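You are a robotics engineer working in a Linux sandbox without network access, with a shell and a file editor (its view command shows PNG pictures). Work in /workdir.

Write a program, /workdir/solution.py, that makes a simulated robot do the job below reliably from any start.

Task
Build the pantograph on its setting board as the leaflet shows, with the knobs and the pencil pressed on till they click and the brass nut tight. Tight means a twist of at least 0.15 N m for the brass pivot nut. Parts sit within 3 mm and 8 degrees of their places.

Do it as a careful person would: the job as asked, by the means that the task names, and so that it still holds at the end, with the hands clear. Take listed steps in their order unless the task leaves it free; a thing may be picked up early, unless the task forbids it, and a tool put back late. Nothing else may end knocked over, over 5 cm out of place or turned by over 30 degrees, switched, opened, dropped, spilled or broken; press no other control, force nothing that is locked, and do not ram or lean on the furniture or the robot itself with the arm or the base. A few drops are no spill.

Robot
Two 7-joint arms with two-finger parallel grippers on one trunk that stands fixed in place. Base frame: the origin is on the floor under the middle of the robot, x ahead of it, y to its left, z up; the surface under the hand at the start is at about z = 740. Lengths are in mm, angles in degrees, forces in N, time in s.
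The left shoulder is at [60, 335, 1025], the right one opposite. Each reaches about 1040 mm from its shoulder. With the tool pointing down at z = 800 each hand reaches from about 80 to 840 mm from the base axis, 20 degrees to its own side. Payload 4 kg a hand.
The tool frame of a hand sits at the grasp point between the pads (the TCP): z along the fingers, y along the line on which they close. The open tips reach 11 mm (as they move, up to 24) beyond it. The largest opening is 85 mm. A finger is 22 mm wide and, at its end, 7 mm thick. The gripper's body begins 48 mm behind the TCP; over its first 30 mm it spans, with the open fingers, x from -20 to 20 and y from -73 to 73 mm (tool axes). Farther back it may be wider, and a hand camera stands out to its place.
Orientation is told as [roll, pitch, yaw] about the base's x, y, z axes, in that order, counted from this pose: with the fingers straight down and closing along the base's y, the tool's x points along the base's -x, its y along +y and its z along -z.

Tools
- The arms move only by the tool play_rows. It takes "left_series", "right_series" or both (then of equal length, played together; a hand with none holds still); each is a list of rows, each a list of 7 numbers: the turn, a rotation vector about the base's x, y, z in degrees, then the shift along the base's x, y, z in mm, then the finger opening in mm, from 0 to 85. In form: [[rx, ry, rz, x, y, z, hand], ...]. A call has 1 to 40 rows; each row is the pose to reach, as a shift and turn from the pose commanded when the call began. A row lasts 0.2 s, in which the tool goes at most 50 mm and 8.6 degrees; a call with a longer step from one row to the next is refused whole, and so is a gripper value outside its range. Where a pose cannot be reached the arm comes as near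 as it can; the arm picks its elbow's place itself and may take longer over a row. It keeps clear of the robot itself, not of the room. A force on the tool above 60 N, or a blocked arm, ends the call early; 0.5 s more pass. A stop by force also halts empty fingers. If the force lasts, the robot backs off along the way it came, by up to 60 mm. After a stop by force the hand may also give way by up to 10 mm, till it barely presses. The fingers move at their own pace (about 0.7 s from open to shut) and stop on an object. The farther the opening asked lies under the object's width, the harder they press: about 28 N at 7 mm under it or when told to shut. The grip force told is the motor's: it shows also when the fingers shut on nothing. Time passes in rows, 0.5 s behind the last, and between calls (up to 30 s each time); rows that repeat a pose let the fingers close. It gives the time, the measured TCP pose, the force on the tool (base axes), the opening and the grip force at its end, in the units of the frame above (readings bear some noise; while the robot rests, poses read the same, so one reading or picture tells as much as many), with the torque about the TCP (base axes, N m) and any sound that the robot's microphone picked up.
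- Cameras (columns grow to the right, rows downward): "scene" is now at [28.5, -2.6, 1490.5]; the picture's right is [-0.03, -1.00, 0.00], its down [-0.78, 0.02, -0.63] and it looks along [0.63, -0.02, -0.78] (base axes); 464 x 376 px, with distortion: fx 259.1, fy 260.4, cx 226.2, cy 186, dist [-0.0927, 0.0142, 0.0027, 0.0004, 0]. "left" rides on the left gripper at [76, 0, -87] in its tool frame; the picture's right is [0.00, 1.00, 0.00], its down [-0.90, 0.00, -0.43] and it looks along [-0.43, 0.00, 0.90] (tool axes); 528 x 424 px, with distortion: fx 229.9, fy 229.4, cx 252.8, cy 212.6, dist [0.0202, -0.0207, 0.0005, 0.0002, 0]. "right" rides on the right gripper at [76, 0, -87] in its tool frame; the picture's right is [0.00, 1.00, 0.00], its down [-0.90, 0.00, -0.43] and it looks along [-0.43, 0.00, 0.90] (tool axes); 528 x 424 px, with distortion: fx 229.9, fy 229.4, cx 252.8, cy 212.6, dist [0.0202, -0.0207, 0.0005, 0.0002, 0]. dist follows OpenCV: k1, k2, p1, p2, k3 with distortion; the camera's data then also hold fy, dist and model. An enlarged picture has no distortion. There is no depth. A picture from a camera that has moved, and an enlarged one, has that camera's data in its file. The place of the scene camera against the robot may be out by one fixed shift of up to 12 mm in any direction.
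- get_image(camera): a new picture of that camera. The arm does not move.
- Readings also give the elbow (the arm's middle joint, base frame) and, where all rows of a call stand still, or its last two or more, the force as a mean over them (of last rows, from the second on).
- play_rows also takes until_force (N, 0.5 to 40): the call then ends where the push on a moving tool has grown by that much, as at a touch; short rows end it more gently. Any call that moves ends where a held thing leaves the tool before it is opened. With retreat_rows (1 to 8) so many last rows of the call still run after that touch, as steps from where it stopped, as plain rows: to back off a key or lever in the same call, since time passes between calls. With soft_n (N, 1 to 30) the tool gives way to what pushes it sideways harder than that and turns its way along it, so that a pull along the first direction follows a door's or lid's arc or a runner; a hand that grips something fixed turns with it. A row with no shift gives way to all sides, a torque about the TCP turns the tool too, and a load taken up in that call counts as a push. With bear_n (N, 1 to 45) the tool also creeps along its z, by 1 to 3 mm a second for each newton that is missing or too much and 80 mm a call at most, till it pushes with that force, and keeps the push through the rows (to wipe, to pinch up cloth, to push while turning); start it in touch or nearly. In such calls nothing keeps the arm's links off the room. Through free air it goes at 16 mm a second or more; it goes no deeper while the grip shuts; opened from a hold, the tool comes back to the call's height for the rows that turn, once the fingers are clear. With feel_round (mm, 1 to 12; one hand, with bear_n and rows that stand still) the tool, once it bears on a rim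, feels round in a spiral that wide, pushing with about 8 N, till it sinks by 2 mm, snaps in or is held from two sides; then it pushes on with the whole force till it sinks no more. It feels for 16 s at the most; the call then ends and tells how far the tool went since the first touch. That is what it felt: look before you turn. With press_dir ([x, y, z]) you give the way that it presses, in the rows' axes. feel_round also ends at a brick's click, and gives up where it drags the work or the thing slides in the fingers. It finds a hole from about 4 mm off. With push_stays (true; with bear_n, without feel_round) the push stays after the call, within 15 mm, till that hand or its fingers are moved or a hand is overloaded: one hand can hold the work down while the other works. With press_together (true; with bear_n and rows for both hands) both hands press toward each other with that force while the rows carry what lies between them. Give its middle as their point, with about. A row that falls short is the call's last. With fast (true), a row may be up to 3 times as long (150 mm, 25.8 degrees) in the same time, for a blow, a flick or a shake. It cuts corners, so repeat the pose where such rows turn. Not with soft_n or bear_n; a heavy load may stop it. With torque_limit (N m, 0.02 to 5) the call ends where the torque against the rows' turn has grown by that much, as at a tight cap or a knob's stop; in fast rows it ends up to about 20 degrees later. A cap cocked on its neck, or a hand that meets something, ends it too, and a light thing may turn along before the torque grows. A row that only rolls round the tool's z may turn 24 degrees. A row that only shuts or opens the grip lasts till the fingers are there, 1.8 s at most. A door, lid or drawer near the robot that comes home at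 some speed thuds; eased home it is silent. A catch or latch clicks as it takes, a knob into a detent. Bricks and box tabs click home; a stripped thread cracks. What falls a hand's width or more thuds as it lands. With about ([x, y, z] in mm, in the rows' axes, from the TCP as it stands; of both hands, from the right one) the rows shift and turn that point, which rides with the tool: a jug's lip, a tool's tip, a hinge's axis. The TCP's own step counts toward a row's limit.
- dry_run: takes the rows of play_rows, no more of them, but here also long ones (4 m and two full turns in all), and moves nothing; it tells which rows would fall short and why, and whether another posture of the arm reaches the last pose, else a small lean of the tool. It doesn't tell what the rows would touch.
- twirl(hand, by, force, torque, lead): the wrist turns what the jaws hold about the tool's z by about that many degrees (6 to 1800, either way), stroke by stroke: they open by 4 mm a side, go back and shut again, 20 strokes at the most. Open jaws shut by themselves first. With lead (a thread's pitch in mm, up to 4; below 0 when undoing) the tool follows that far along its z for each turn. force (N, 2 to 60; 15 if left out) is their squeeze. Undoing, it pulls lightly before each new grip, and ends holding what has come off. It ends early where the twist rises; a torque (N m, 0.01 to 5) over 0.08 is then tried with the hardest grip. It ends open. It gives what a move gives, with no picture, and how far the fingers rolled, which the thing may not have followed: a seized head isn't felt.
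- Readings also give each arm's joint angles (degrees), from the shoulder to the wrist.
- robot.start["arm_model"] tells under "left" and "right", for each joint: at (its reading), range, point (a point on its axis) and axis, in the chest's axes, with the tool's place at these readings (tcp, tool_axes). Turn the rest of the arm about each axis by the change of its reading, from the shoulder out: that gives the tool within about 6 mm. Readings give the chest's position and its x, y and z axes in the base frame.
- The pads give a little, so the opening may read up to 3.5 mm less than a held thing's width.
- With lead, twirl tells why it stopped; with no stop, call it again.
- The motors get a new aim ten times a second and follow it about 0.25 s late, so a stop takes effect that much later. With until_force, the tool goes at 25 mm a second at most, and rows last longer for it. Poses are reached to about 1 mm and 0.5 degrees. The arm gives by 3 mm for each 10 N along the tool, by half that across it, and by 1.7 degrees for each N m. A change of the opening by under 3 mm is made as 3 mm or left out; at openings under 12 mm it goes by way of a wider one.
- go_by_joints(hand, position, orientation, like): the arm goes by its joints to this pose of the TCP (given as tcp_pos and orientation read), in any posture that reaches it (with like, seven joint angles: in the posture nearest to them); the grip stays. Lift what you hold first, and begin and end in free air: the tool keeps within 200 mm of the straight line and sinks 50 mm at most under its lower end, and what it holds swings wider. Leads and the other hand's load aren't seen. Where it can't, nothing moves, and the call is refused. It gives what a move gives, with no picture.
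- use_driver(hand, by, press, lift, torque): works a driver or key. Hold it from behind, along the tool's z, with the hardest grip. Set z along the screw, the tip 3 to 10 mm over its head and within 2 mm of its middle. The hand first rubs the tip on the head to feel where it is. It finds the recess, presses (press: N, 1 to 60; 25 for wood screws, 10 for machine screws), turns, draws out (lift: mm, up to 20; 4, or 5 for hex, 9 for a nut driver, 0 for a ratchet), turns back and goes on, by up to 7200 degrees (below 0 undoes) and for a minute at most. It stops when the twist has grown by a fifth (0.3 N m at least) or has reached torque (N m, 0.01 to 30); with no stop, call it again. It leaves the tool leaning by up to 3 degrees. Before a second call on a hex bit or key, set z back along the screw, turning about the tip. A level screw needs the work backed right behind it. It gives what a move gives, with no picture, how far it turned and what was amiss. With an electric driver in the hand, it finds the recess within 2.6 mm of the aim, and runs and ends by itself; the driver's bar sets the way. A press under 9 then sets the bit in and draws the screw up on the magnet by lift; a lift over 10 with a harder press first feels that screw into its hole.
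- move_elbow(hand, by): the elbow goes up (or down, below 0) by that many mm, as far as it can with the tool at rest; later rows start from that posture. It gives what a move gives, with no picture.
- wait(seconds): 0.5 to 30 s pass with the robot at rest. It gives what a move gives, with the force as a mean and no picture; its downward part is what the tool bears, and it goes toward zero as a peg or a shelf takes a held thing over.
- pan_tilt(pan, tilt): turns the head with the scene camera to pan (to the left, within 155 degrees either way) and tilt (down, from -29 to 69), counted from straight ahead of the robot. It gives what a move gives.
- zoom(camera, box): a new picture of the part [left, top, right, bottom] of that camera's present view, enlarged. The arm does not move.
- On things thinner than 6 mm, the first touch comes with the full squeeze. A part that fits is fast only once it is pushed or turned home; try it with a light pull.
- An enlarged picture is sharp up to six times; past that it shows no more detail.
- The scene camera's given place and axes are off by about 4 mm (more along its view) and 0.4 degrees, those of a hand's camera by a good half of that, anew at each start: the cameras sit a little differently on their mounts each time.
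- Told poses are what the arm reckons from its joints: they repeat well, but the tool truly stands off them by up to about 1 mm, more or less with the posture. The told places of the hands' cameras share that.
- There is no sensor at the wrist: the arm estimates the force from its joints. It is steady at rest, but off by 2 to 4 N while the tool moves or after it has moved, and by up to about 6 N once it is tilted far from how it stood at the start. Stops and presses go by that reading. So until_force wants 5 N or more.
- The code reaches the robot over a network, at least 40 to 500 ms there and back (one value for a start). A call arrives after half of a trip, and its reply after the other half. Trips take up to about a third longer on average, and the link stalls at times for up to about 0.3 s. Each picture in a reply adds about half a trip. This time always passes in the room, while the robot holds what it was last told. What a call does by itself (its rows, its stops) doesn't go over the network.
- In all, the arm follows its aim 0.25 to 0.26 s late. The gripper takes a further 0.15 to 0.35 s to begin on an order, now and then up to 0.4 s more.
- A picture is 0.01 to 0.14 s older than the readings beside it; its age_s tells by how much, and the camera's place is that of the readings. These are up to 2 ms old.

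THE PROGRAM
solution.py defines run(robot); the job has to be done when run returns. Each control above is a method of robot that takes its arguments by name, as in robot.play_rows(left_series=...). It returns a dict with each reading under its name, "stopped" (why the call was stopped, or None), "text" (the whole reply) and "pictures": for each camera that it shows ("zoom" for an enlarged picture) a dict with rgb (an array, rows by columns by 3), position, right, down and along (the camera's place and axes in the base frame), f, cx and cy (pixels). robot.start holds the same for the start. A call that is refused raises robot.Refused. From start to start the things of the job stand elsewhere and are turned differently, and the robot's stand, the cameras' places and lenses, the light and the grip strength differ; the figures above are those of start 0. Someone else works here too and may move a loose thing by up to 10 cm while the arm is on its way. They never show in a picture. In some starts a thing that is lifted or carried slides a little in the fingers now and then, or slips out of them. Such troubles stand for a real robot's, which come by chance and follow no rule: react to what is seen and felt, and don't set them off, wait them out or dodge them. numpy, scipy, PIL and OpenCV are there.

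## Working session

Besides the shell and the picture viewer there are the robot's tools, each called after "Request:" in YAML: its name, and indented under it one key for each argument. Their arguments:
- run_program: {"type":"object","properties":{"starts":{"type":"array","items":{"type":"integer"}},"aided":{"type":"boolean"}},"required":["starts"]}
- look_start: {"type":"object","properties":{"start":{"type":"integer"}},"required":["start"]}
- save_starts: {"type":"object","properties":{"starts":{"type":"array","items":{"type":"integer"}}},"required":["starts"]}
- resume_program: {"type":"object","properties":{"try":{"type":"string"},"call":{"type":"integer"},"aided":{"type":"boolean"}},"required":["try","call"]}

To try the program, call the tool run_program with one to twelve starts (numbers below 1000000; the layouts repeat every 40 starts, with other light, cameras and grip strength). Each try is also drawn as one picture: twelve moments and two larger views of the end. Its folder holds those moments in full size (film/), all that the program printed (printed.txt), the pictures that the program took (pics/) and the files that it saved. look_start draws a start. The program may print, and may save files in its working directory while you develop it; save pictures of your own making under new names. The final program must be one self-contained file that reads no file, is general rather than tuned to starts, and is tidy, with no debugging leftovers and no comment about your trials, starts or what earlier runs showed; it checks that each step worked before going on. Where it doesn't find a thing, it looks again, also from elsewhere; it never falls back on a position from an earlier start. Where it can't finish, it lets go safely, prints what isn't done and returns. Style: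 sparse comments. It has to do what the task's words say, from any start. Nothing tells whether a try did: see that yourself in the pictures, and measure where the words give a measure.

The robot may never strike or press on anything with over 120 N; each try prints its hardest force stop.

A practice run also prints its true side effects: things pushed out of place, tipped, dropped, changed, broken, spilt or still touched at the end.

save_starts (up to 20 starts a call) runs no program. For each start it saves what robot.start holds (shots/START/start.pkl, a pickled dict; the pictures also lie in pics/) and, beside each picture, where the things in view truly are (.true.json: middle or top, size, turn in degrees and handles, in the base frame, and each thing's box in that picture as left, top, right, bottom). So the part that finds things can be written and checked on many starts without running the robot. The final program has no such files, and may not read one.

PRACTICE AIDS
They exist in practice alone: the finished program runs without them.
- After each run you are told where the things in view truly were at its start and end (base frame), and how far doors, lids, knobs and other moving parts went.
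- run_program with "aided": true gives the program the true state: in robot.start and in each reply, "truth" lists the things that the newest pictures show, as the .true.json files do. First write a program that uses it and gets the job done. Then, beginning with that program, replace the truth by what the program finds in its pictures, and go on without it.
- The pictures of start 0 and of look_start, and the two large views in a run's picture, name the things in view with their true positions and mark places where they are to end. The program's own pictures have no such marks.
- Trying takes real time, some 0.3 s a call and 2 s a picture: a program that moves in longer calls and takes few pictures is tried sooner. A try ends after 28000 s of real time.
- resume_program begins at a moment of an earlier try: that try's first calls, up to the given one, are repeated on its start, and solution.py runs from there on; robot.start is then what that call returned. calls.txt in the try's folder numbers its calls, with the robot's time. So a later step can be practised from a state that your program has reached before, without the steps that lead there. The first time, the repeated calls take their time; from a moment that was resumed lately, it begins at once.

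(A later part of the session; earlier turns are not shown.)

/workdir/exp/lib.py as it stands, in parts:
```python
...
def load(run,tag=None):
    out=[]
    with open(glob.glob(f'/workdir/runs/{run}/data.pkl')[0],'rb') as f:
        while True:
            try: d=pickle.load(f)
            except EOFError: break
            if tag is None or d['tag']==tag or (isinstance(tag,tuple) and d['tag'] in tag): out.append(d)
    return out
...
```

Request:
run_program:
  starts: [31,231,36,37,38,39,225,228,234,236,237,239]

```text
start 31: the program ran to its end; ended at 966 s after 419 calls; force stops 0; side effects: none; picture: runs/034_start31/film.png
truly, at the start (base frame, mm): white glide middle [435.0, 355.0, 776.0], turned 176.0 degrees; white glide middle [444.0, 469.0, 764.0], turned 47.0 degrees; red tracer middle [700.0, 470.0, 753.0], turned 180.0 degrees; white glide middle [447.0, 308.0, 776.0], turned -127.0 degrees; plain long bar middle [570.0, 265.0, 764.0], turned -180.0 degrees; short bar middle [570.0, 330.0, 764.0], turned -180.0 degrees; pencil bar middle [570.0, -185.0, 770.0], turned -180.0 degrees; short bar middle [570.0, -250.0, 764.0], turned -180.0 degrees; pivot knob middle [420.0, -103.0, 759.0], turned -22.0 degrees; pivot knob middle [417.0, -332.0, 759.0], turned -83.0 degrees; pivot knob middle [438.0, -225.0, 759.0], turned -148.0 degrees; pivot knob middle [573.0, -365.0, 759.0], turned -138.0 degrees; brass pivot nut middle [406.0, -374.0, 752.0], turned 61.0 degrees; collared pencil middle [695.0, -260.0, 801.0], turned -90.0 degrees; setting board middle [595.0, 40.0, 776.0], turned -90.0 degrees; pantograph parts board middle [570.0, 40.0, 774.0], turned -90.0 degrees
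truly, at the end (base frame, mm): white glide middle [610.0, -29.0, 783.0], turned 131.0 degrees; white glide middle [611.0, 110.0, 783.0], turned 2.0 degrees; red tracer middle [526.0, 41.0, 783.0], turned -178.0 degrees; white glide middle [696.0, 40.0, 783.0], turned 108.0 degrees; plain long bar middle [611.0, 110.0, 788.0], turned 141.0 degrees; short bar middle [569.0, 6.0, 788.0], turned 140.0 degrees; pencil bar middle [611.0, -29.0, 802.0], turned -140.0 degrees; short bar middle [569.0, 76.0, 796.0], turned -141.0 degrees; pivot knob middle [696.0, 40.0, 807.0], turned 37.0 degrees; pivot knob middle [526.0, 41.0, 807.0], turned -65.0 degrees; pivot knob middle [611.0, 110.0, 807.0], turned -101.0 degrees; pivot knob middle [610.0, -29.0, 807.0], turned 177.0 degrees; brass pivot nut middle [526.0, 180.0, 799.0], turned 123.0 degrees; collared pencil middle [526.0, -99.0, 806.0], turned -74.0 degrees

start 231: the program ran to its end; ended at 970 s after 389 calls; force stops 0; side effects: none; picture: runs/034_start231/film.png
truly, at the start (base frame, mm): white glide middle [435.0, 355.0, 776.0], turned 176.0 degrees; white glide middle [444.0, 469.0, 764.0], turned 47.0 degrees; red tracer middle [700.0, 470.0, 753.0], turned 180.0 degrees; white glide middle [447.0, 308.0, 776.0], turned -127.0 degrees; plain long bar middle [570.0, 265.0, 764.0], turned -180.0 degrees; short bar middle [570.0, 330.0, 764.0], turned -180.0 degrees; pencil bar middle [570.0, -185.0, 770.0], turned -180.0 degrees; short bar middle [570.0, -250.0, 764.0], turned -180.0 degrees; pivot knob middle [420.0, -103.0, 759.0], turned -22.0 degrees; pivot knob middle [417.0, -332.0, 759.0], turned -83.0 degrees; pivot knob middle [438.0, -225.0, 759.0], turned -148.0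 degrees; pivot knob middle [573.0, -365.0, 759.0], turned -138.0 degrees; brass pivot nut middle [406.0, -374.0, 752.0], turned 61.0 degrees; collared pencil middle [695.0, -260.0, 801.0], turned -90.0 degrees; setting board middle [595.0, 40.0, 776.0], turned -90.0 degrees; pantograph parts board middle [570.0, 40.0, 774.0], turned -90.0 degrees
truly, at the end (base frame, mm): white glide middle [610.0, -29.0, 783.0], turned 117.0 degrees; white glide middle [610.0, 111.0, 783.0], turned 6.0 degrees; red tracer middle [525.0, 40.0, 783.0], turned -3.0 degrees; white glide middle [695.0, 41.0, 783.0], turned 101.0 degrees; plain long bar middle [610.0, 110.0, 788.0], turned 141.0 degrees; short bar middle [568.0, 6.0, 788.0], turned 141.0 degrees; pencil bar middle [611.0, -29.0, 802.0], turned -140.0 degrees; short bar middle [568.0, 76.0, 796.0], turned -141.0 degrees; pivot knob middle [695.0, 41.0, 807.0], turned 41.0 degrees; pivot knob middle [525.0, 40.0, 807.0], turned -66.0 degrees; pivot knob middle [610.0, 111.0, 807.0], turned -117.0 degrees; pivot knob middle [610.0, -29.0, 807.0], turned 177.0 degrees; brass pivot nut middle [524.0, 180.0, 799.0], turned 124.0 degrees; collared pencil middle [526.0, -99.0, 806.0], turned -72.0 degrees

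start 36: the program ran to its end; ended at 936 s after 380 calls; force stops 0; side effects: none; picture: runs/034_start36/film.png
truly, at the start (base frame, mm): white glide middle [493.0, 222.0, 776.0], turned 94.0 degrees; white glide middle [489.0, 439.0, 776.0], turned 144.0 degrees; red tracer middle [497.0, 369.0, 776.0], turned -69.0 degrees; white glide middle [502.0, 327.0, 776.0], turned -76.0 degrees; plain long bar middle [620.0, 265.0, 764.0], turned -180.0 degrees; short bar middle [620.0, 330.0, 764.0], turned -180.0 degrees; pencil bar middle [620.0, -185.0, 770.0], turned -180.0 degrees; short bar middle [620.0, -250.0, 764.0], turned -180.0 degrees; pivot knob middle [510.0, -235.0, 759.0], turned 122.0 degrees; pivot knob middle [488.0, -139.0, 759.0], turned 82.0 degrees; pivot knob middle [736.0, -358.0, 759.0], turned -86.0 degrees; pivot knob middle [542.0, -290.0, 759.0], turned 93.0 degrees; brass pivot nut middle [614.0, -341.0, 759.0], turned -166.0 degrees; collared pencil middle [745.0, -260.0, 801.0], turned -90.0 degrees; pantograph parts board middle [620.0, 40.0, 774.0], turned -90.0 degrees; setting board middle [645.0, 40.0, 776.0], turned -90.0 degrees
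truly, at the end (base frame, mm): white glide middle [660.0, 110.0, 783.0], turned 94.0 degrees; white glide middle [746.0, 40.0, 783.0], turned 157.0 degrees; red tracer middle [576.0, 40.0, 783.0], turned -102.0 degrees; white glide middle [661.0, -30.0, 783.0], turned 140.0 degrees; plain long bar middle [661.0, 110.0, 788.0], turned 141.0 degrees; short bar middle [619.0, 5.0, 788.0], turned 140.0 degrees; pencil bar middle [661.0, -30.0, 802.0], turned -141.0 degrees; short bar middle [618.0, 76.0, 796.0], turned -141.0 degrees; pivot knob middle [660.0, 110.0, 807.0], turned 92.0 degrees; pivot knob middle [746.0, 40.0, 807.0], turned 82.0 degrees; pivot knob middle [576.0, 40.0, 807.0], turned -118.0 degrees; pivot knob middle [661.0, -30.0, 807.0], turned 108.0 degrees; brass pivot nut middle [575.0, 180.0, 799.0], turned -174.0 degrees; collared pencil middle [576.0, -100.0, 806.0], turned -75.0 degrees

start 37: the program ran to its end; ended at 816 s after 400 calls; force stops 0; side effects: none; picture: runs/034_start37/film.png
truly, at the start (base frame, mm): white glide middle [430.0, 340.0, 776.0], turned -149.0 degrees; white glide middle [428.0, 126.0, 776.0], turned 9.0 degrees; red tracer middle [683.0, 404.0, 776.0], turned -84.0 degrees; white glide middle [581.0, 416.0, 764.0], turned -83.0 degrees; plain long bar middle [570.0, 215.0, 764.0], turned -180.0 degrees; short bar middle [570.0, 280.0, 764.0], turned 180.0 degrees; pencil bar middle [570.0, -235.0, 770.0], turned -180.0 degrees; short bar middle [570.0, -300.0, 764.0], turned 180.0 degrees; pivot knob middle [732.0, -431.0, 749.0], turned -106.0 degrees; pivot knob middle [575.0, -473.0, 747.0], turned 144.0 degrees; pivot knob middle [658.0, -405.0, 759.0], turned 100.0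 degrees; pivot knob middle [454.0, -345.0, 759.0], turned 23.0 degrees; brass pivot nut middle [430.0, -428.0, 759.0], turned 18.0 degrees; collared pencil middle [695.0, -310.0, 801.0], turned -90.0 degrees; setting board middle [595.0, -10.0, 776.0], turned -90.0 degrees; pantograph parts board middle [570.0, -10.0, 774.0], turned -90.0 degrees
truly, at the end (base frame, mm): white glide middle [611.0, -79.0, 783.0], turned 76.0 degrees; white glide middle [696.0, -9.0, 783.0], turned -36.0 degrees; red tracer middle [526.0, -9.0, 783.0], turned -128.0 degrees; white glide middle [611.0, 61.0, 783.0], turned -112.0 degrees; plain long bar middle [611.0, 60.0, 788.0], turned 141.0 degrees; short bar middle [569.0, -44.0, 788.0], turned 140.0 degrees; pencil bar middle [611.0, -79.0, 802.0], turned -141.0 degrees; short bar middle [568.0, 26.0, 796.0], turned -141.0 degrees; pivot knob middle [611.0, -79.0, 807.0], turned -90.0 degrees; pivot knob middle [526.0, -9.0, 807.0], turned 107.0 degrees; pivot knob middle [696.0, -9.0, 807.0], turned 115.0 degrees; pivot knob middle [611.0, 61.0, 807.0], turned 68.0 degrees; brass pivot nut middle [525.0, 130.0, 799.0], turned 50.0 degrees; collared pencil middle [526.0, -149.0, 806.0], turned -74.0 degrees

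start 38: the program ran to its end; ended at 944 s after 462 calls; force stops 0; side effects: none; picture: runs/034_start38/film.png
truly, at the start (base frame, mm): white glide middle [439.0, 58.0, 776.0], turned 51.0 degrees; white glide middle [429.0, 285.0, 776.0], turned -36.0 degrees; red tracer middle [461.0, 416.0, 753.0], turned 170.0 degrees; white glide middle [554.0, 435.0, 751.0], turned 180.0 degrees; plain long bar middle [570.0, 215.0, 764.0], turned -180.0 degrees; short bar middle [570.0, 280.0, 764.0], turned -180.0 degrees; pencil bar middle [570.0, -235.0, 770.0], turned -180.0 degrees; short bar middle [570.0, -300.0, 764.0], turned -180.0 degrees; pivot knob middle [437.0, -84.0, 759.0], turned 173.0 degrees; pivot knob middle [375.0, -383.0, 747.0], turned -72.0 degrees; pivot knob middle [589.0, -418.0, 759.0], turned -169.0 degrees; pivot knob middle [756.0, -409.0, 747.0], turned 177.0 degrees; brass pivot nut middle [400.0, -329.0, 753.0], turned -84.0 degrees; collared pencil middle [695.0, -310.0, 801.0], turned -90.0 degrees; setting board middle [595.0, -10.0, 776.0], turned -90.0 degrees; pantograph parts board middle [570.0, -10.0, 774.0], turned -90.0 degrees
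truly, at the end (base frame, mm): white glide middle [696.0, -10.0, 783.0], turned -9.0 degrees; white glide middle [611.0, 61.0, 783.0], turned -52.0 degrees; red tracer middle [526.0, -9.0, 783.0], turned -65.0 degrees; white glide middle [611.0, -80.0, 783.0], turned 131.0 degrees; plain long bar middle [611.0, 60.0, 788.0], turned 141.0 degrees; short bar middle [568.0, -44.0, 788.0], turned 140.0 degrees; pencil bar middle [611.0, -80.0, 802.0], turned -140.0 degrees; short bar middle [568.0, 26.0, 796.0], turned -141.0 degrees; pivot knob middle [696.0, -10.0, 807.0], turned -127.0 degrees; pivot knob middle [526.0, -9.0, 807.0], turned 22.0 degrees; pivot knob middle [611.0, 61.0, 807.0], turned -109.0 degrees; pivot knob middle [611.0, -80.0, 807.0], turned -155.0 degrees; brass pivot nut middle [525.0, 130.0, 799.0], turned 6.0 degrees; collared pencil middle [526.0, -150.0, 806.0], turned -75.0 degrees

start 39: the program ran to its end; ended at 1053 s after 453 calls; force stops 0; side effects: none; picture: runs/034_start39/film.png
truly, at the start (base frame, mm): white glide middle [785.0, 463.0, 764.0], turned 146.0 degrees; white glide middle [470.0, 182.0, 776.0], turned 63.0 degrees; red tracer middle [650.0, 415.0, 781.0], turned -90.0 degrees; white glide middle [701.0, 469.0, 764.0], turned 81.0 degrees; plain long bar middle [620.0, 265.0, 764.0], turned -180.0 degrees; short bar middle [620.0, 330.0, 764.0], turned -180.0 degrees; pencil bar middle [620.0, -185.0, 770.0], turned -180.0 degrees; short bar middle [620.0, -250.0, 764.0], turned -180.0 degrees; pivot knob middle [524.0, -282.0, 759.0], turned 169.0 degrees; pivot knob middle [451.0, -80.0, 747.0], turned 113.0 degrees; pivot knob middle [503.0, -94.0, 759.0], turned 6.0 degrees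; pivot knob middle [500.0, -364.0, 759.0], turned -103.0 degrees; brass pivot nut middle [635.0, -344.0, 759.0], turned 32.0 degrees; collared pencil middle [745.0, -260.0, 801.0], turned -90.0 degrees; pantograph parts board middle [620.0, 40.0, 774.0], turned -90.0 degrees; setting board middle [645.0, 40.0, 776.0], turned -90.0 degrees
truly, at the end (base frame, mm): white glide middle [661.0, 110.0, 783.0], turned 76.0 degrees; red tracer middle [576.0, 40.0, 783.0], turned -125.0 degrees; white glide middle [661.0, -30.0, 783.0], turned 177.0 degrees; plain long bar middle [661.0, 110.0, 788.0], turned 141.0 degrees; short bar middle [619.0, 5.0, 788.0], turned 140.0 degrees; pencil bar middle [661.0, -30.0, 802.0], turned -140.0 degrees; short bar middle [618.0, 76.0, 796.0], turned -141.0 degrees; pivot knob middle [576.0, 40.0, 807.0], turned -125.0 degrees; pivot knob middle [661.0, 110.0, 807.0], turned 80.0 degrees; pivot knob middle [746.0, 40.0, 807.0], turned -9.0 degrees; pivot knob middle [661.0, -30.0, 807.0], turned -117.0 degrees; brass pivot nut middle [575.0, 180.0, 799.0], turned 22.0 degrees; collared pencil middle [576.0, -100.0, 806.0], turned -75.0 degrees

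start 225: the program ran to its end; ended at 970 s after 420 calls; force stops 0; side effects: none; picture: runs/034_start225/film.png
truly, at the start (base frame, mm): white glide middle [655.0, 454.0, 776.0], turned 131.0 degrees; white glide middle [776.0, 516.0, 751.0], turned 180.0 degrees; red tracer middle [452.0, 367.0, 764.0], turned 151.0 degrees; white glide middle [522.0, 370.0, 776.0], turned 51.0 degrees; plain long bar middle [620.0, 265.0, 764.0], turned -180.0 degrees; short bar middle [620.0, 330.0, 764.0], turned -180.0 degrees; pencil bar middle [620.0, -185.0, 770.0], turned -180.0 degrees; short bar middle [620.0, -250.0, 764.0], turned -180.0 degrees; pivot knob middle [455.0, -174.0, 747.0], turned -117.0 degrees; pivot knob middle [582.0, -375.0, 759.0], turned 13.0 degrees; pivot knob middle [453.0, -374.0, 747.0], turned -66.0 degrees; pivot knob middle [811.0, -320.0, 747.0], turned 0.0 degrees; brass pivot nut middle [455.0, -313.0, 752.0], turned 79.0 degrees; collared pencil middle [745.0, -260.0, 801.0], turned -90.0 degrees; pantograph parts board middle [620.0, 40.0, 774.0], turned -90.0 degrees; setting board middle [645.0, 40.0, 776.0], turned -90.0 degrees
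truly, at the end (base frame, mm): white glide middle [746.0, 41.0, 783.0], turned 102.0 degrees; red tracer middle [576.0, 40.0, 783.0], turned 106.0 degrees; white glide middle [660.0, 110.0, 783.0], turned 22.0 degrees; plain long bar middle [661.0, 110.0, 788.0], turned 141.0 degrees; short bar middle [618.0, 6.0, 788.0], turned 141.0 degrees; pencil bar middle [661.0, -29.0, 802.0], turned -140.0 degrees; short bar middle [618.0, 75.0, 796.0], turned -141.0 degrees; pivot knob middle [660.0, 110.0, 807.0], turned -146.0 degrees; pivot knob middle [746.0, 41.0, 807.0], turned 11.0 degrees; pivot knob middle [661.0, -29.0, 807.0], turned -36.0 degrees; pivot knob middle [576.0, 40.0, 807.0], turned 52.0 degrees; brass pivot nut middle [575.0, 180.0, 799.0], turned 25.0 degrees; collared pencil middle [576.0, -99.0, 806.0], turned -75.0 degrees

start 228: the program ran to its end; ended at 884 s after 439 calls; force stops 0; side effects: none; picture: runs/034_start228/film.png
truly, at the start (base frame, mm): white glide middle [500.0, 518.0, 751.0], turned -179.0 degrees; white glide middle [436.0, 345.0, 776.0], turned 107.0 degrees; red tracer middle [502.0, 371.0, 776.0], turned -17.0 degrees; white glide middle [768.0, 517.0, 751.0], turned 175.0 degrees; plain long bar middle [570.0, 265.0, 764.0], turned -180.0 degrees; short bar middle [570.0, 330.0, 764.0], turned -180.0 degrees; pencil bar middle [570.0, -185.0, 770.0], turned -180.0 degrees; short bar middle [570.0, -250.0, 764.0], turned -180.0 degrees; pivot knob middle [400.0, -192.0, 749.0], turned -92.0 degrees; pivot knob middle [453.0, -413.0, 747.0], turned -123.0 degrees; pivot knob middle [425.0, -322.0, 759.0], turned 4.0 degrees; pivot knob middle [509.0, -334.0, 759.0], turned 175.0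 degrees; brass pivot nut middle [406.0, -81.0, 752.0], turned -66.0 degrees; collared pencil middle [695.0, -260.0, 801.0], turned -90.0 degrees; setting board middle [595.0, 40.0, 776.0], turned -90.0 degrees; pantograph parts board middle [570.0, 40.0, 774.0], turned -90.0 degrees
truly, at the end (base frame, mm): white glide middle [611.0, 111.0, 783.0], turned 155.0 degrees; white glide middle [696.0, 41.0, 783.0], turned -43.0 degrees; red tracer middle [526.0, 41.0, 783.0], turned -57.0 degrees; plain long bar middle [611.0, 111.0, 788.0], turned 141.0 degrees; short bar middle [568.0, 6.0, 788.0], turned 140.0 degrees; pencil bar middle [611.0, -29.0, 802.0], turned -140.0 degrees; short bar middle [569.0, 76.0, 796.0], turned -141.0 degrees; pivot knob middle [610.0, -29.0, 807.0], turned 122.0 degrees; pivot knob middle [526.0, 41.0, 807.0], turned 34.0 degrees; pivot knob middle [611.0, 111.0, 807.0], turned -41.0 degrees; pivot knob middle [696.0, 41.0, 807.0], turned -93.0 degrees; brass pivot nut middle [526.0, 181.0, 799.0], turned -110.0 degrees; collared pencil middle [526.0, -99.0, 806.0], turned -73.0 degrees

start 234: the program ran to its end; ended at 1078 s after 491 calls; force stops 0; side effects: none; picture: runs/034_start234/film.png
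truly, at the start (base frame, mm): white glide middle [614.0, 569.0, 751.0], turned 1.0 degrees; white glide middle [466.0, 309.0, 776.0], turned -78.0 degrees; red tracer middle [469.0, 470.0, 776.0], turned -165.0 degrees; white glide middle [697.0, 507.0, 776.0], turned -54.0 degrees; plain long bar middle [620.0, 315.0, 764.0], turned -180.0 degrees; short bar middle [620.0, 380.0, 764.0], turned -180.0 degrees; pencil bar middle [620.0, -135.0, 770.0], turned -180.0 degrees; short bar middle [620.0, -200.0, 764.0], turned -180.0 degrees; pivot knob middle [478.0, -212.0, 759.0], turned 23.0 degrees; pivot knob middle [786.0, -273.0, 747.0], turned -4.0 degrees; pivot knob middle [479.0, -318.0, 759.0], turned 139.0 degrees; pivot knob middle [523.0, -255.0, 759.0], turned -94.0 degrees; brass pivot nut middle [472.0, -266.0, 759.0], turned -30.0 degrees; collared pencil middle [745.0, -210.0, 801.0], turned -90.0 degrees; pantograph parts board middle [620.0, 90.0, 774.0], turned -90.0 degrees; setting board middle [645.0, 90.0, 776.0], turned -90.0 degrees
truly, at the end (base frame, mm): white glide middle [661.0, 20.0, 783.0], turned 12.0 degrees; white glide middle [660.0, 161.0, 783.0], turned -92.0 degrees; red tracer middle [576.0, 91.0, 783.0], turned 148.0 degrees; white glide middle [745.0, 91.0, 783.0], turned -83.0 degrees; plain long bar middle [661.0, 160.0, 788.0], turned 141.0 degrees; short bar middle [618.0, 56.0, 788.0], turned 140.0 degrees; pencil bar middle [661.0, 21.0, 802.0], turned -140.0 degrees; short bar middle [618.0, 126.0, 796.0], turned -141.0 degrees; pivot knob middle [745.0, 91.0, 807.0], turned 49.0 degrees; pivot knob middle [576.0, 91.0, 807.0], turned 56.0 degrees; pivot knob middle [660.0, 161.0, 807.0], turned 138.0 degrees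; pivot knob middle [661.0, 20.0, 807.0], turned -52.0 degrees; brass pivot nut middle [575.0, 230.0, 799.0], turned -37.0 degrees; collared pencil middle [576.0, -49.0, 806.0], turned -91.0 degrees

start 236: the program ran to its end; ended at 812 s after 367 calls; force stops 0; side effects: none; picture: runs/034_start236/film.png
truly, at the start (base frame, mm): white glide middle [493.0, 222.0, 776.0], turned 94.0 degrees; white glide middle [489.0, 439.0, 776.0], turned 144.0 degrees; red tracer middle [497.0, 369.0, 776.0], turned -69.0 degrees; white glide middle [502.0, 327.0, 776.0], turned -76.0 degrees; plain long bar middle [620.0, 265.0, 764.0], turned -180.0 degrees; short bar middle [620.0, 330.0, 764.0], turned -180.0 degrees; pencil bar middle [620.0, -185.0, 770.0], turned -180.0 degrees; short bar middle [620.0, -250.0, 764.0], turned -180.0 degrees; pivot knob middle [510.0, -235.0, 759.0], turned 122.0 degrees; pivot knob middle [488.0, -139.0, 759.0], turned 82.0 degrees; pivot knob middle [736.0, -358.0, 759.0], turned -86.0 degrees; pivot knob middle [542.0, -290.0, 759.0], turned 93.0 degrees; brass pivot nut middle [614.0, -341.0, 759.0], turned -166.0 degrees; collared pencil middle [745.0, -260.0, 801.0], turned -90.0 degrees; setting board middle [645.0, 40.0, 776.0], turned -90.0 degrees; pantograph parts board middle [620.0, 40.0, 774.0], turned -90.0 degrees
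truly, at the end (base frame, mm): white glide middle [661.0, 110.0, 783.0], turned 95.0 degrees; white glide middle [746.0, 41.0, 783.0], turned 159.0 degrees; red tracer middle [576.0, 41.0, 783.0], turned -100.0 degrees; white glide middle [661.0, -30.0, 783.0], turned 132.0 degrees; plain long bar middle [661.0, 110.0, 788.0], turned 140.0 degrees; short bar middle [619.0, 6.0, 788.0], turned 140.0 degrees; pencil bar middle [661.0, -30.0, 802.0], turned -140.0 degrees; short bar middle [619.0, 76.0, 796.0], turned -141.0 degrees; pivot knob middle [661.0, -30.0, 807.0], turned 137.0 degrees; pivot knob middle [746.0, 41.0, 807.0], turned 82.0 degrees; pivot knob middle [661.0, 110.0, 807.0], turned -101.0 degrees; pivot knob middle [576.0, 41.0, 807.0], turned 123.0 degrees; brass pivot nut middle [576.0, 181.0, 799.0], turned -174.0 degrees; collared pencil middle [576.0, -100.0, 806.0], turned -75.0 degrees

start 237: the program ran to its end; ended at 889 s after 409 calls; force stops 0; side effects: none; picture: runs/034_start237/film.png
truly, at the start (base frame, mm): white glide middle [430.0, 340.0, 776.0], turned -149.0 degrees; white glide middle [428.0, 126.0, 776.0], turned 9.0 degrees; red tracer middle [683.0, 404.0, 776.0], turned -84.0 degrees; white glide middle [581.0, 416.0, 764.0], turned -83.0 degrees; plain long bar middle [570.0, 215.0, 764.0], turned -180.0 degrees; short bar middle [570.0, 280.0, 764.0], turned -180.0 degrees; pencil bar middle [570.0, -235.0, 770.0], turned -180.0 degrees; short bar middle [570.0, -300.0, 764.0], turned -180.0 degrees; pivot knob middle [732.0, -431.0, 749.0], turned -106.0 degrees; pivot knob middle [576.0, -472.0, 747.0], turned 144.0 degrees; pivot knob middle [658.0, -405.0, 759.0], turned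 100.0 degrees; pivot knob middle [454.0, -345.0, 759.0], turned 23.0 degrees; brass pivot nut middle [430.0, -428.0, 759.0], turned 19.0 degrees; collared pencil middle [695.0, -310.0, 801.0], turned -90.0 degrees; setting board middle [595.0, -10.0, 776.0], turned -90.0 degrees; pantograph parts board middle [570.0, -10.0, 774.0], turned -90.0 degrees
truly, at the end (base frame, mm): white glide middle [611.0, -79.0, 783.0], turned 76.0 degrees; white glide middle [696.0, -9.0, 783.0], turned -34.0 degrees; red tracer middle [526.0, -9.0, 783.0], turned -123.0 degrees; white glide middle [611.0, 61.0, 783.0], turned -131.0 degrees; plain long bar middle [611.0, 61.0, 788.0], turned 141.0 degrees; short bar middle [569.0, -44.0, 788.0], turned 141.0 degrees; pencil bar middle [611.0, -79.0, 802.0], turned -141.0 degrees; short bar middle [569.0, 26.0, 796.0], turned -141.0 degrees; pivot knob middle [611.0, -79.0, 807.0], turned -95.0 degrees; pivot knob middle [526.0, -9.0, 807.0], turned 145.0 degrees; pivot knob middle [696.0, -9.0, 807.0], turned 115.0 degrees; brass pivot nut middle [526.0, 131.0, 799.0], turned 51.0 degrees; collared pencil middle [526.0, -149.0, 806.0], turned -73.0 degrees

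start 239: the program ran to its end; ended at 968 s after 382 calls; force stops 0; side effects: none; picture: runs/034_start239/film.png
truly, at the start (base frame, mm): white glide middle [785.0, 463.0, 764.0], turned 146.0 degrees; white glide middle [470.0, 182.0, 776.0], turned 63.0 degrees; red tracer middle [650.0, 415.0, 781.0], turned -90.0 degrees; white glide middle [701.0, 469.0, 764.0], turned 81.0 degrees; plain long bar middle [620.0, 265.0, 764.0], turned -180.0 degrees; short bar middle [620.0, 330.0, 764.0], turned -180.0 degrees; pencil bar middle [620.0, -185.0, 770.0], turned -180.0 degrees; short bar middle [620.0, -250.0, 764.0], turned -180.0 degrees; pivot knob middle [524.0, -282.0, 759.0], turned 169.0 degrees; pivot knob middle [451.0, -80.0, 747.0], turned 113.0 degrees; pivot knob middle [503.0, -94.0, 759.0], turned 6.0 degrees; pivot knob middle [500.0, -364.0, 759.0], turned -103.0 degrees; brass pivot nut middle [635.0, -344.0, 759.0], turned 32.0 degrees; collared pencil middle [745.0, -260.0, 801.0], turned -90.0 degrees; setting board middle [645.0, 40.0, 776.0], turned -90.0 degrees; pantograph parts board middle [620.0, 40.0, 774.0], turned -90.0 degrees
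truly, at the end (base frame, mm): white glide middle [746.0, 41.0, 783.0], turned 123.0 degrees; white glide middle [661.0, 110.0, 783.0], turned 48.0 degrees; red tracer middle [576.0, 40.0, 783.0], turned -135.0 degrees; plain long bar middle [661.0, 110.0, 788.0], turned 141.0 degrees; short bar middle [619.0, 6.0, 788.0], turned 140.0 degrees; pencil bar middle [661.0, -29.0, 802.0], turned -141.0 degrees; short bar middle [619.0, 76.0, 796.0], turned -141.0 degrees; pivot knob middle [746.0, 41.0, 807.0], turned 160.0 degrees; pivot knob middle [576.0, 40.0, 807.0], turned 158.0 degrees; pivot knob middle [661.0, 110.0, 807.0], turned -3.0 degrees; pivot knob middle [661.0, -29.0, 807.0], turned -117.0 degrees; brass pivot nut middle [576.0, 180.0, 799.0], turned 28.0 degrees; collared pencil middle [575.0, -99.0, 806.0], turned -90.0 degrees
```

```bash
cd /workdir && cp solution.py exp/final_034.py && rm -rf exp/src_034 && cp -r src exp/src_034 && cat runs/034_*/printed.txt | head; cat runs/034_start237/pics/$(ls runs/034_start237/pics | grep json | tail -1); cat > exp/endviews.py <<'EOF'
import sys, glob, json, numpy as np
from PIL import Image, ImageDraw
run = sys.argv[1]
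tiles = []
for d in sorted(glob.glob(f'/workdir/runs/{run}_start*'), key=lambda s: int(s.split('start')[-1])):
    files = sorted(glob.glob(d + '/pics/*_zoom.json'), key=lambda s: int(s.split('/')[-1].split('_')[0]))
    data = [json.load(open(f)) for f in files]
    scene = [np.array(x['position'])[2] > 1450 and abs(x['position'][0]) < 120 for x in data]
    fs = [round(x['f']) for x, s in zip(data, scene) if s]
    last = max(i for i, s in enumerate(scene) if s)
    same = [files[i].split('/')[-1][:3] for i, s in enumerate(scene) if s and abs(data[i]['f'] - data[last]['f']) < 0.01 * data[last]['f'] and abs(data[i]['cx'] - data[last]['cx']) < 8]
    print(d.split('/')[-1], 'board checks at', same, 'pictures after last', len(files) - last - 1)
    im = Image.open(files[last + 1].replace('.json', '.png')).resize((400, 322))
    ImageDraw.Draw(im).text((4, 4), d.split('_')[-1], fill=(0, 255, 255))
    tiles.append(im)
W = Image.new('RGB', (1600, 322 * ((len(tiles) + 3) // 4)))
for i, im in enumerate(tiles): W.paste(im, (400 * (i % 4), 322 * (i // 4)))
W.save(f'/workdir/view/end_{run}.png')
EOF
python3 exp/endviews.py 034
```

```text
{"position": [533.1, -24.6, 1057.3], "right": [0.4908, -0.8713, 0.0008], "down": [-0.7865, -0.4426, 0.4308], "along": [-0.375, -0.2122, -0.9025], "f": 695.2, "cx": -22.0, "cy": 358.1, "age_s": 0.09}034_start31 board checks at ['009', '196', '462'] pictures after last 2
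034_start36 board checks at ['009', '417'] pictures after last 4
034_start37 board checks at ['009', '443'] pictures after last 2
034_start38 board checks at ['500'] pictures after last 4
034_start39 board checks at ['009', '174', '361', '501'] pictures after last 2
034_start225 board checks at ['009', '398', '465'] pictures after last 2
034_start228 board checks at ['009', '477'] pictures after last 4
034_start231 board checks at ['009', '434'] pictures after last 2
034_start234 board checks at ['009', '132', '338', '384', '395', '407', '418', '533'] pictures after last 4
034_start236 board checks at ['409'] pictures after last 2
034_start237 board checks at ['009', '447'] pictures after last 4
034_start239 board checks at ['426'] pictures after last 2
```

View /workdir/view/end_034.png

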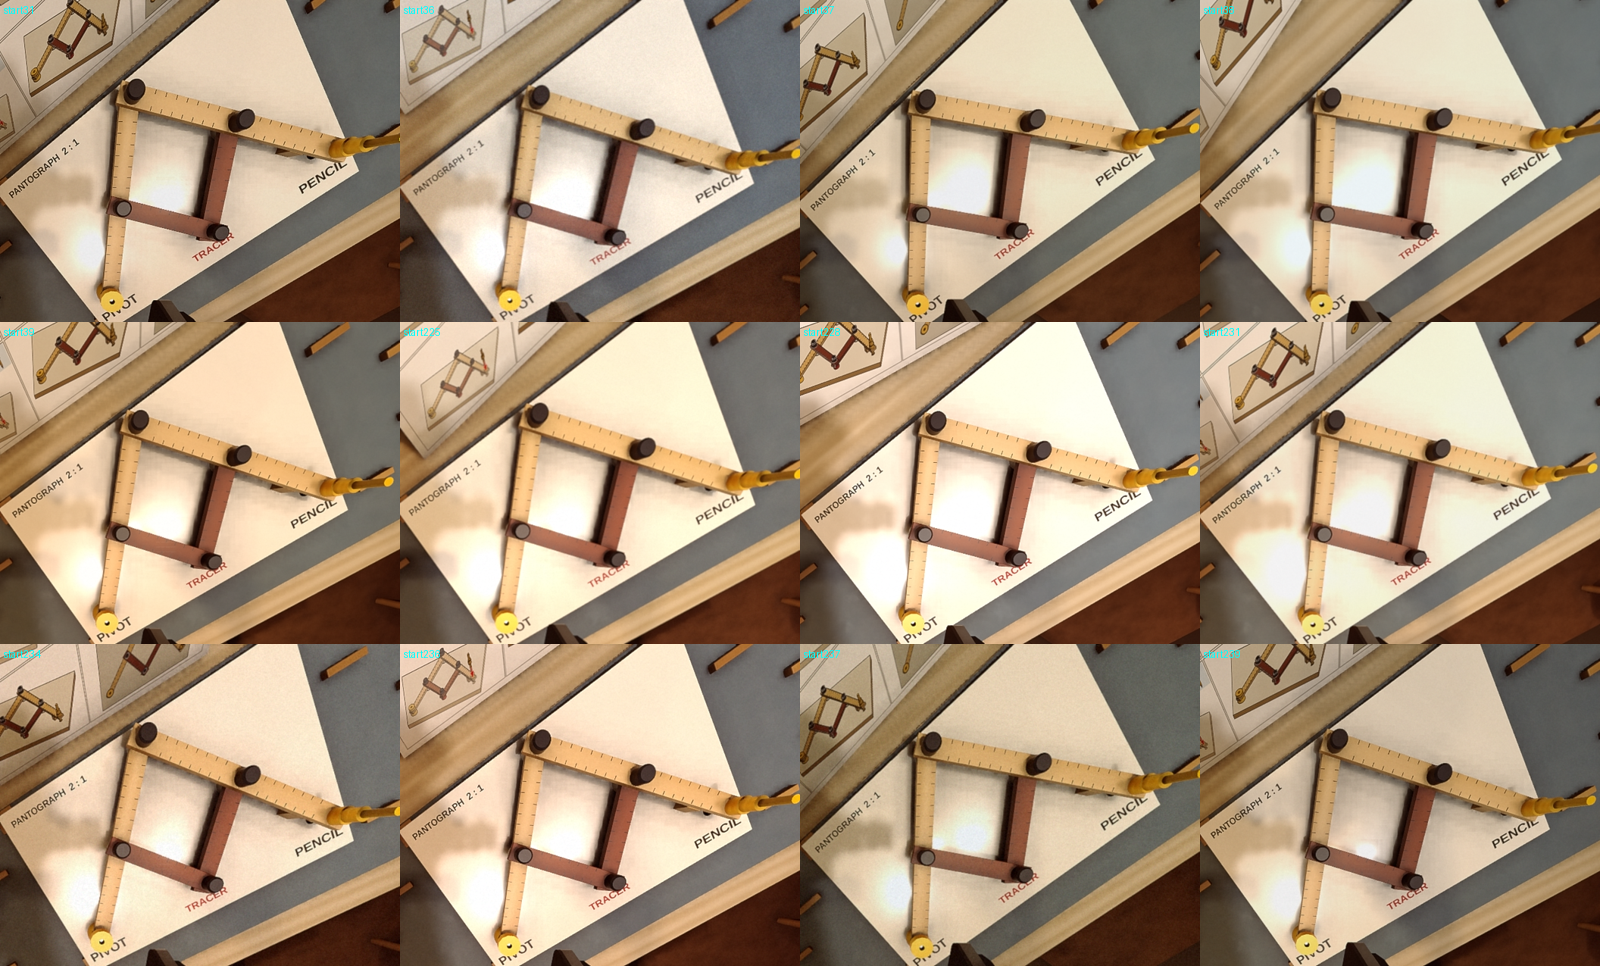

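```bash
cd /workdir && cat > exp/mis.py <<'EOF'
import sys, glob
from PIL import Image, ImageDraw
rows = []
for spec in sys.argv[2:]:
    run, n = spec.split(':'); n = int(n)
    files = sorted(glob.glob(f'/workdir/runs/{run}/pics/*_zoom.png'), key=lambda s: int(s.split('/')[-1].split('_')[0]))
    nums = [int(f.split('/')[-1].split('_')[0]) for f in files]
    i = nums.index(n)
    rows.append([(run, nums[j], files[j]) for j in (i - 2, i - 1, i + 1, i + 3, i + 4) if j < len(files)])
W = Image.new('RGB', (320 * 5, 257 * len(rows)))
for r, row in enumerate(rows):
    for c, (run, n, f) in enumerate(row):
        im = Image.open(f).convert('RGB').resize((320, 257)); ImageDraw.Draw(im).text((4, 4), f'{run} {n}', fill=(0, 255, 255)); W.paste(im, (320 * c, 257 * r))
W.save(sys.argv[1])
EOF
python3 exp/mis.py view/mis_a.png 034_start31:196 034_start39:174 034_start39:361 034_start225:398 034_start234:132
python3 exp/mis.py view/mis_b.png 034_start234:338 034_start234:384 034_start234:395 034_start234:407 034_start234:418
sed -n 290,400p runs/034_start234/calls.txt | awk '{printf "%s %s %s | ", $1,$2,$4}'; ls runs/034_start234/pics/*.png | sed 's/.*\///;s/_zoom.png//' | tr '\n' ' '
```

```text
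290 518.6 play_rows | 291 521.2 play_rows | 292 522.5 play_rows | 293 523.9 play_rows | 294 525.2 play_rows | 295 529.3 play_rows | 296 532.1 go_by_joints | 297 532.4 zoom | 298 537.2 play_rows | 299 537.5 zoom | 300 539.7 play_rows | 301 539.9 zoom | 302 546.5 play_rows | 303 546.7 zoom | 304 548.9 play_rows | 305 549.1 zoom | 306 557.9 play_rows | 307 558.1 zoom | 308 558.4 zoom | 309 558.8 zoom | 310 562.2 play_rows | 311 562.6 zoom | 312 564.8 play_rows | 313 565.0 zoom | 314 568.2 play_rows | 315 568.4 zoom | 316 570.9 play_rows | 317 571.1 zoom | 318 574.4 play_rows | 319 574.6 zoom | 320 576.2 play_rows | 321 577.5 play_rows | 322 579.0 play_rows | 323 581.6 play_rows | 324 581.8 zoom | 325 583.2 play_rows | 326 584.3 play_rows | 327 586.1 play_rows | 328 587.0 play_rows | 329 588.3 play_rows | 330 589.6 play_rows | 331 589.9 zoom | 332 591.6 play_rows | 333 593.2 play_rows | 334 594.3 play_rows | 335 596.3 play_rows | 336 598.7 play_rows | 337 601.0 play_rows | 338 602.5 play_rows | 339 608.8 play_rows | 340 609.0 zoom | 341 613.6 play_rows | 342 613.9 zoom | 343 616.1 play_rows | 344 616.3 zoom | 345 620.2 play_rows | 346 620.4 zoom | 347 623.5 play_rows | 348 623.7 zoom | 349 630.2 play_rows | 350 632.2 go_by_joints | 351 632.5 zoom | 352 636.2 play_rows | 353 636.4 zoom | 354 639.2 play_rows | 355 639.4 zoom | 356 642.4 play_rows | 357 642.6 zoom | 358 644.9 play_rows | 359 645.1 zoom | 360 651.5 play_rows | 361 653.4 go_by_joints | 362 653.6 zoom | 363 657.5 play_rows | 364 657.7 zoom | 365 659.9 play_rows | 366 660.1 zoom | 367 663.1 play_rows | 368 663.4 zoom | 369 666.4 play_rows | 370 666.6 zoom | 371 673.6 play_rows | 372 675.5 go_by_joints | 373 675.8 zoom | 374 679.7 play_rows | 375 679.9 zoom | 376 682.7 play_rows | 377 683.0 zoom | 378 686.1 play_rows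 | 379 686.3 zoom | 380 688.6 play_rows | 381 688.8 zoom | 382 697.2 play_rows | 383 699.3 play_rows | 384 700.4 play_rows | 385 702.4 play_rows | 386 704.7 play_rows | 387 707.9 play_rows | 388 709.2 play_rows | 389 710.9 play_rows | 390 713.2 play_rows | 391 713.4 zoom | 392 716.2 play_rows | 393 716.4 zoom | 394 719.8 play_rows | 395 720.0 zoom | 396 722.0 play_rows | 397 724.1 play_rows | 398 725.3 play_rows | 399 727.0 play_rows | 400 731.8 play_rows | 000_left.png 000_right.png 000_scene.png 006_scene.png 007 008 009 012 014 017 019 022 028 030 033 035 038 043 046 049 050 051 053 056 058 061 063 066 068 071 073 076 080 082 086 088 092 094 097 099 101 103 106 108 110 112 115 117 122 132 134 136 139 144 152 154 160 168 170 175 183 185 188 193 201 203 209 218 221 226 233 236 241 248 252 257 265 267 272 279 283 288 295 305 311 318 327 338 340 342 345 347 349 350 351 353 355 357 359 361 367 374 384 386 388 390 392 395 397 399 402 404 407 409 411 413 415 418 421 423 425 427 437 440 442 448 455 464 469 476 478 481 486 495 507 511 517 524 533 535 537 540 542 
```

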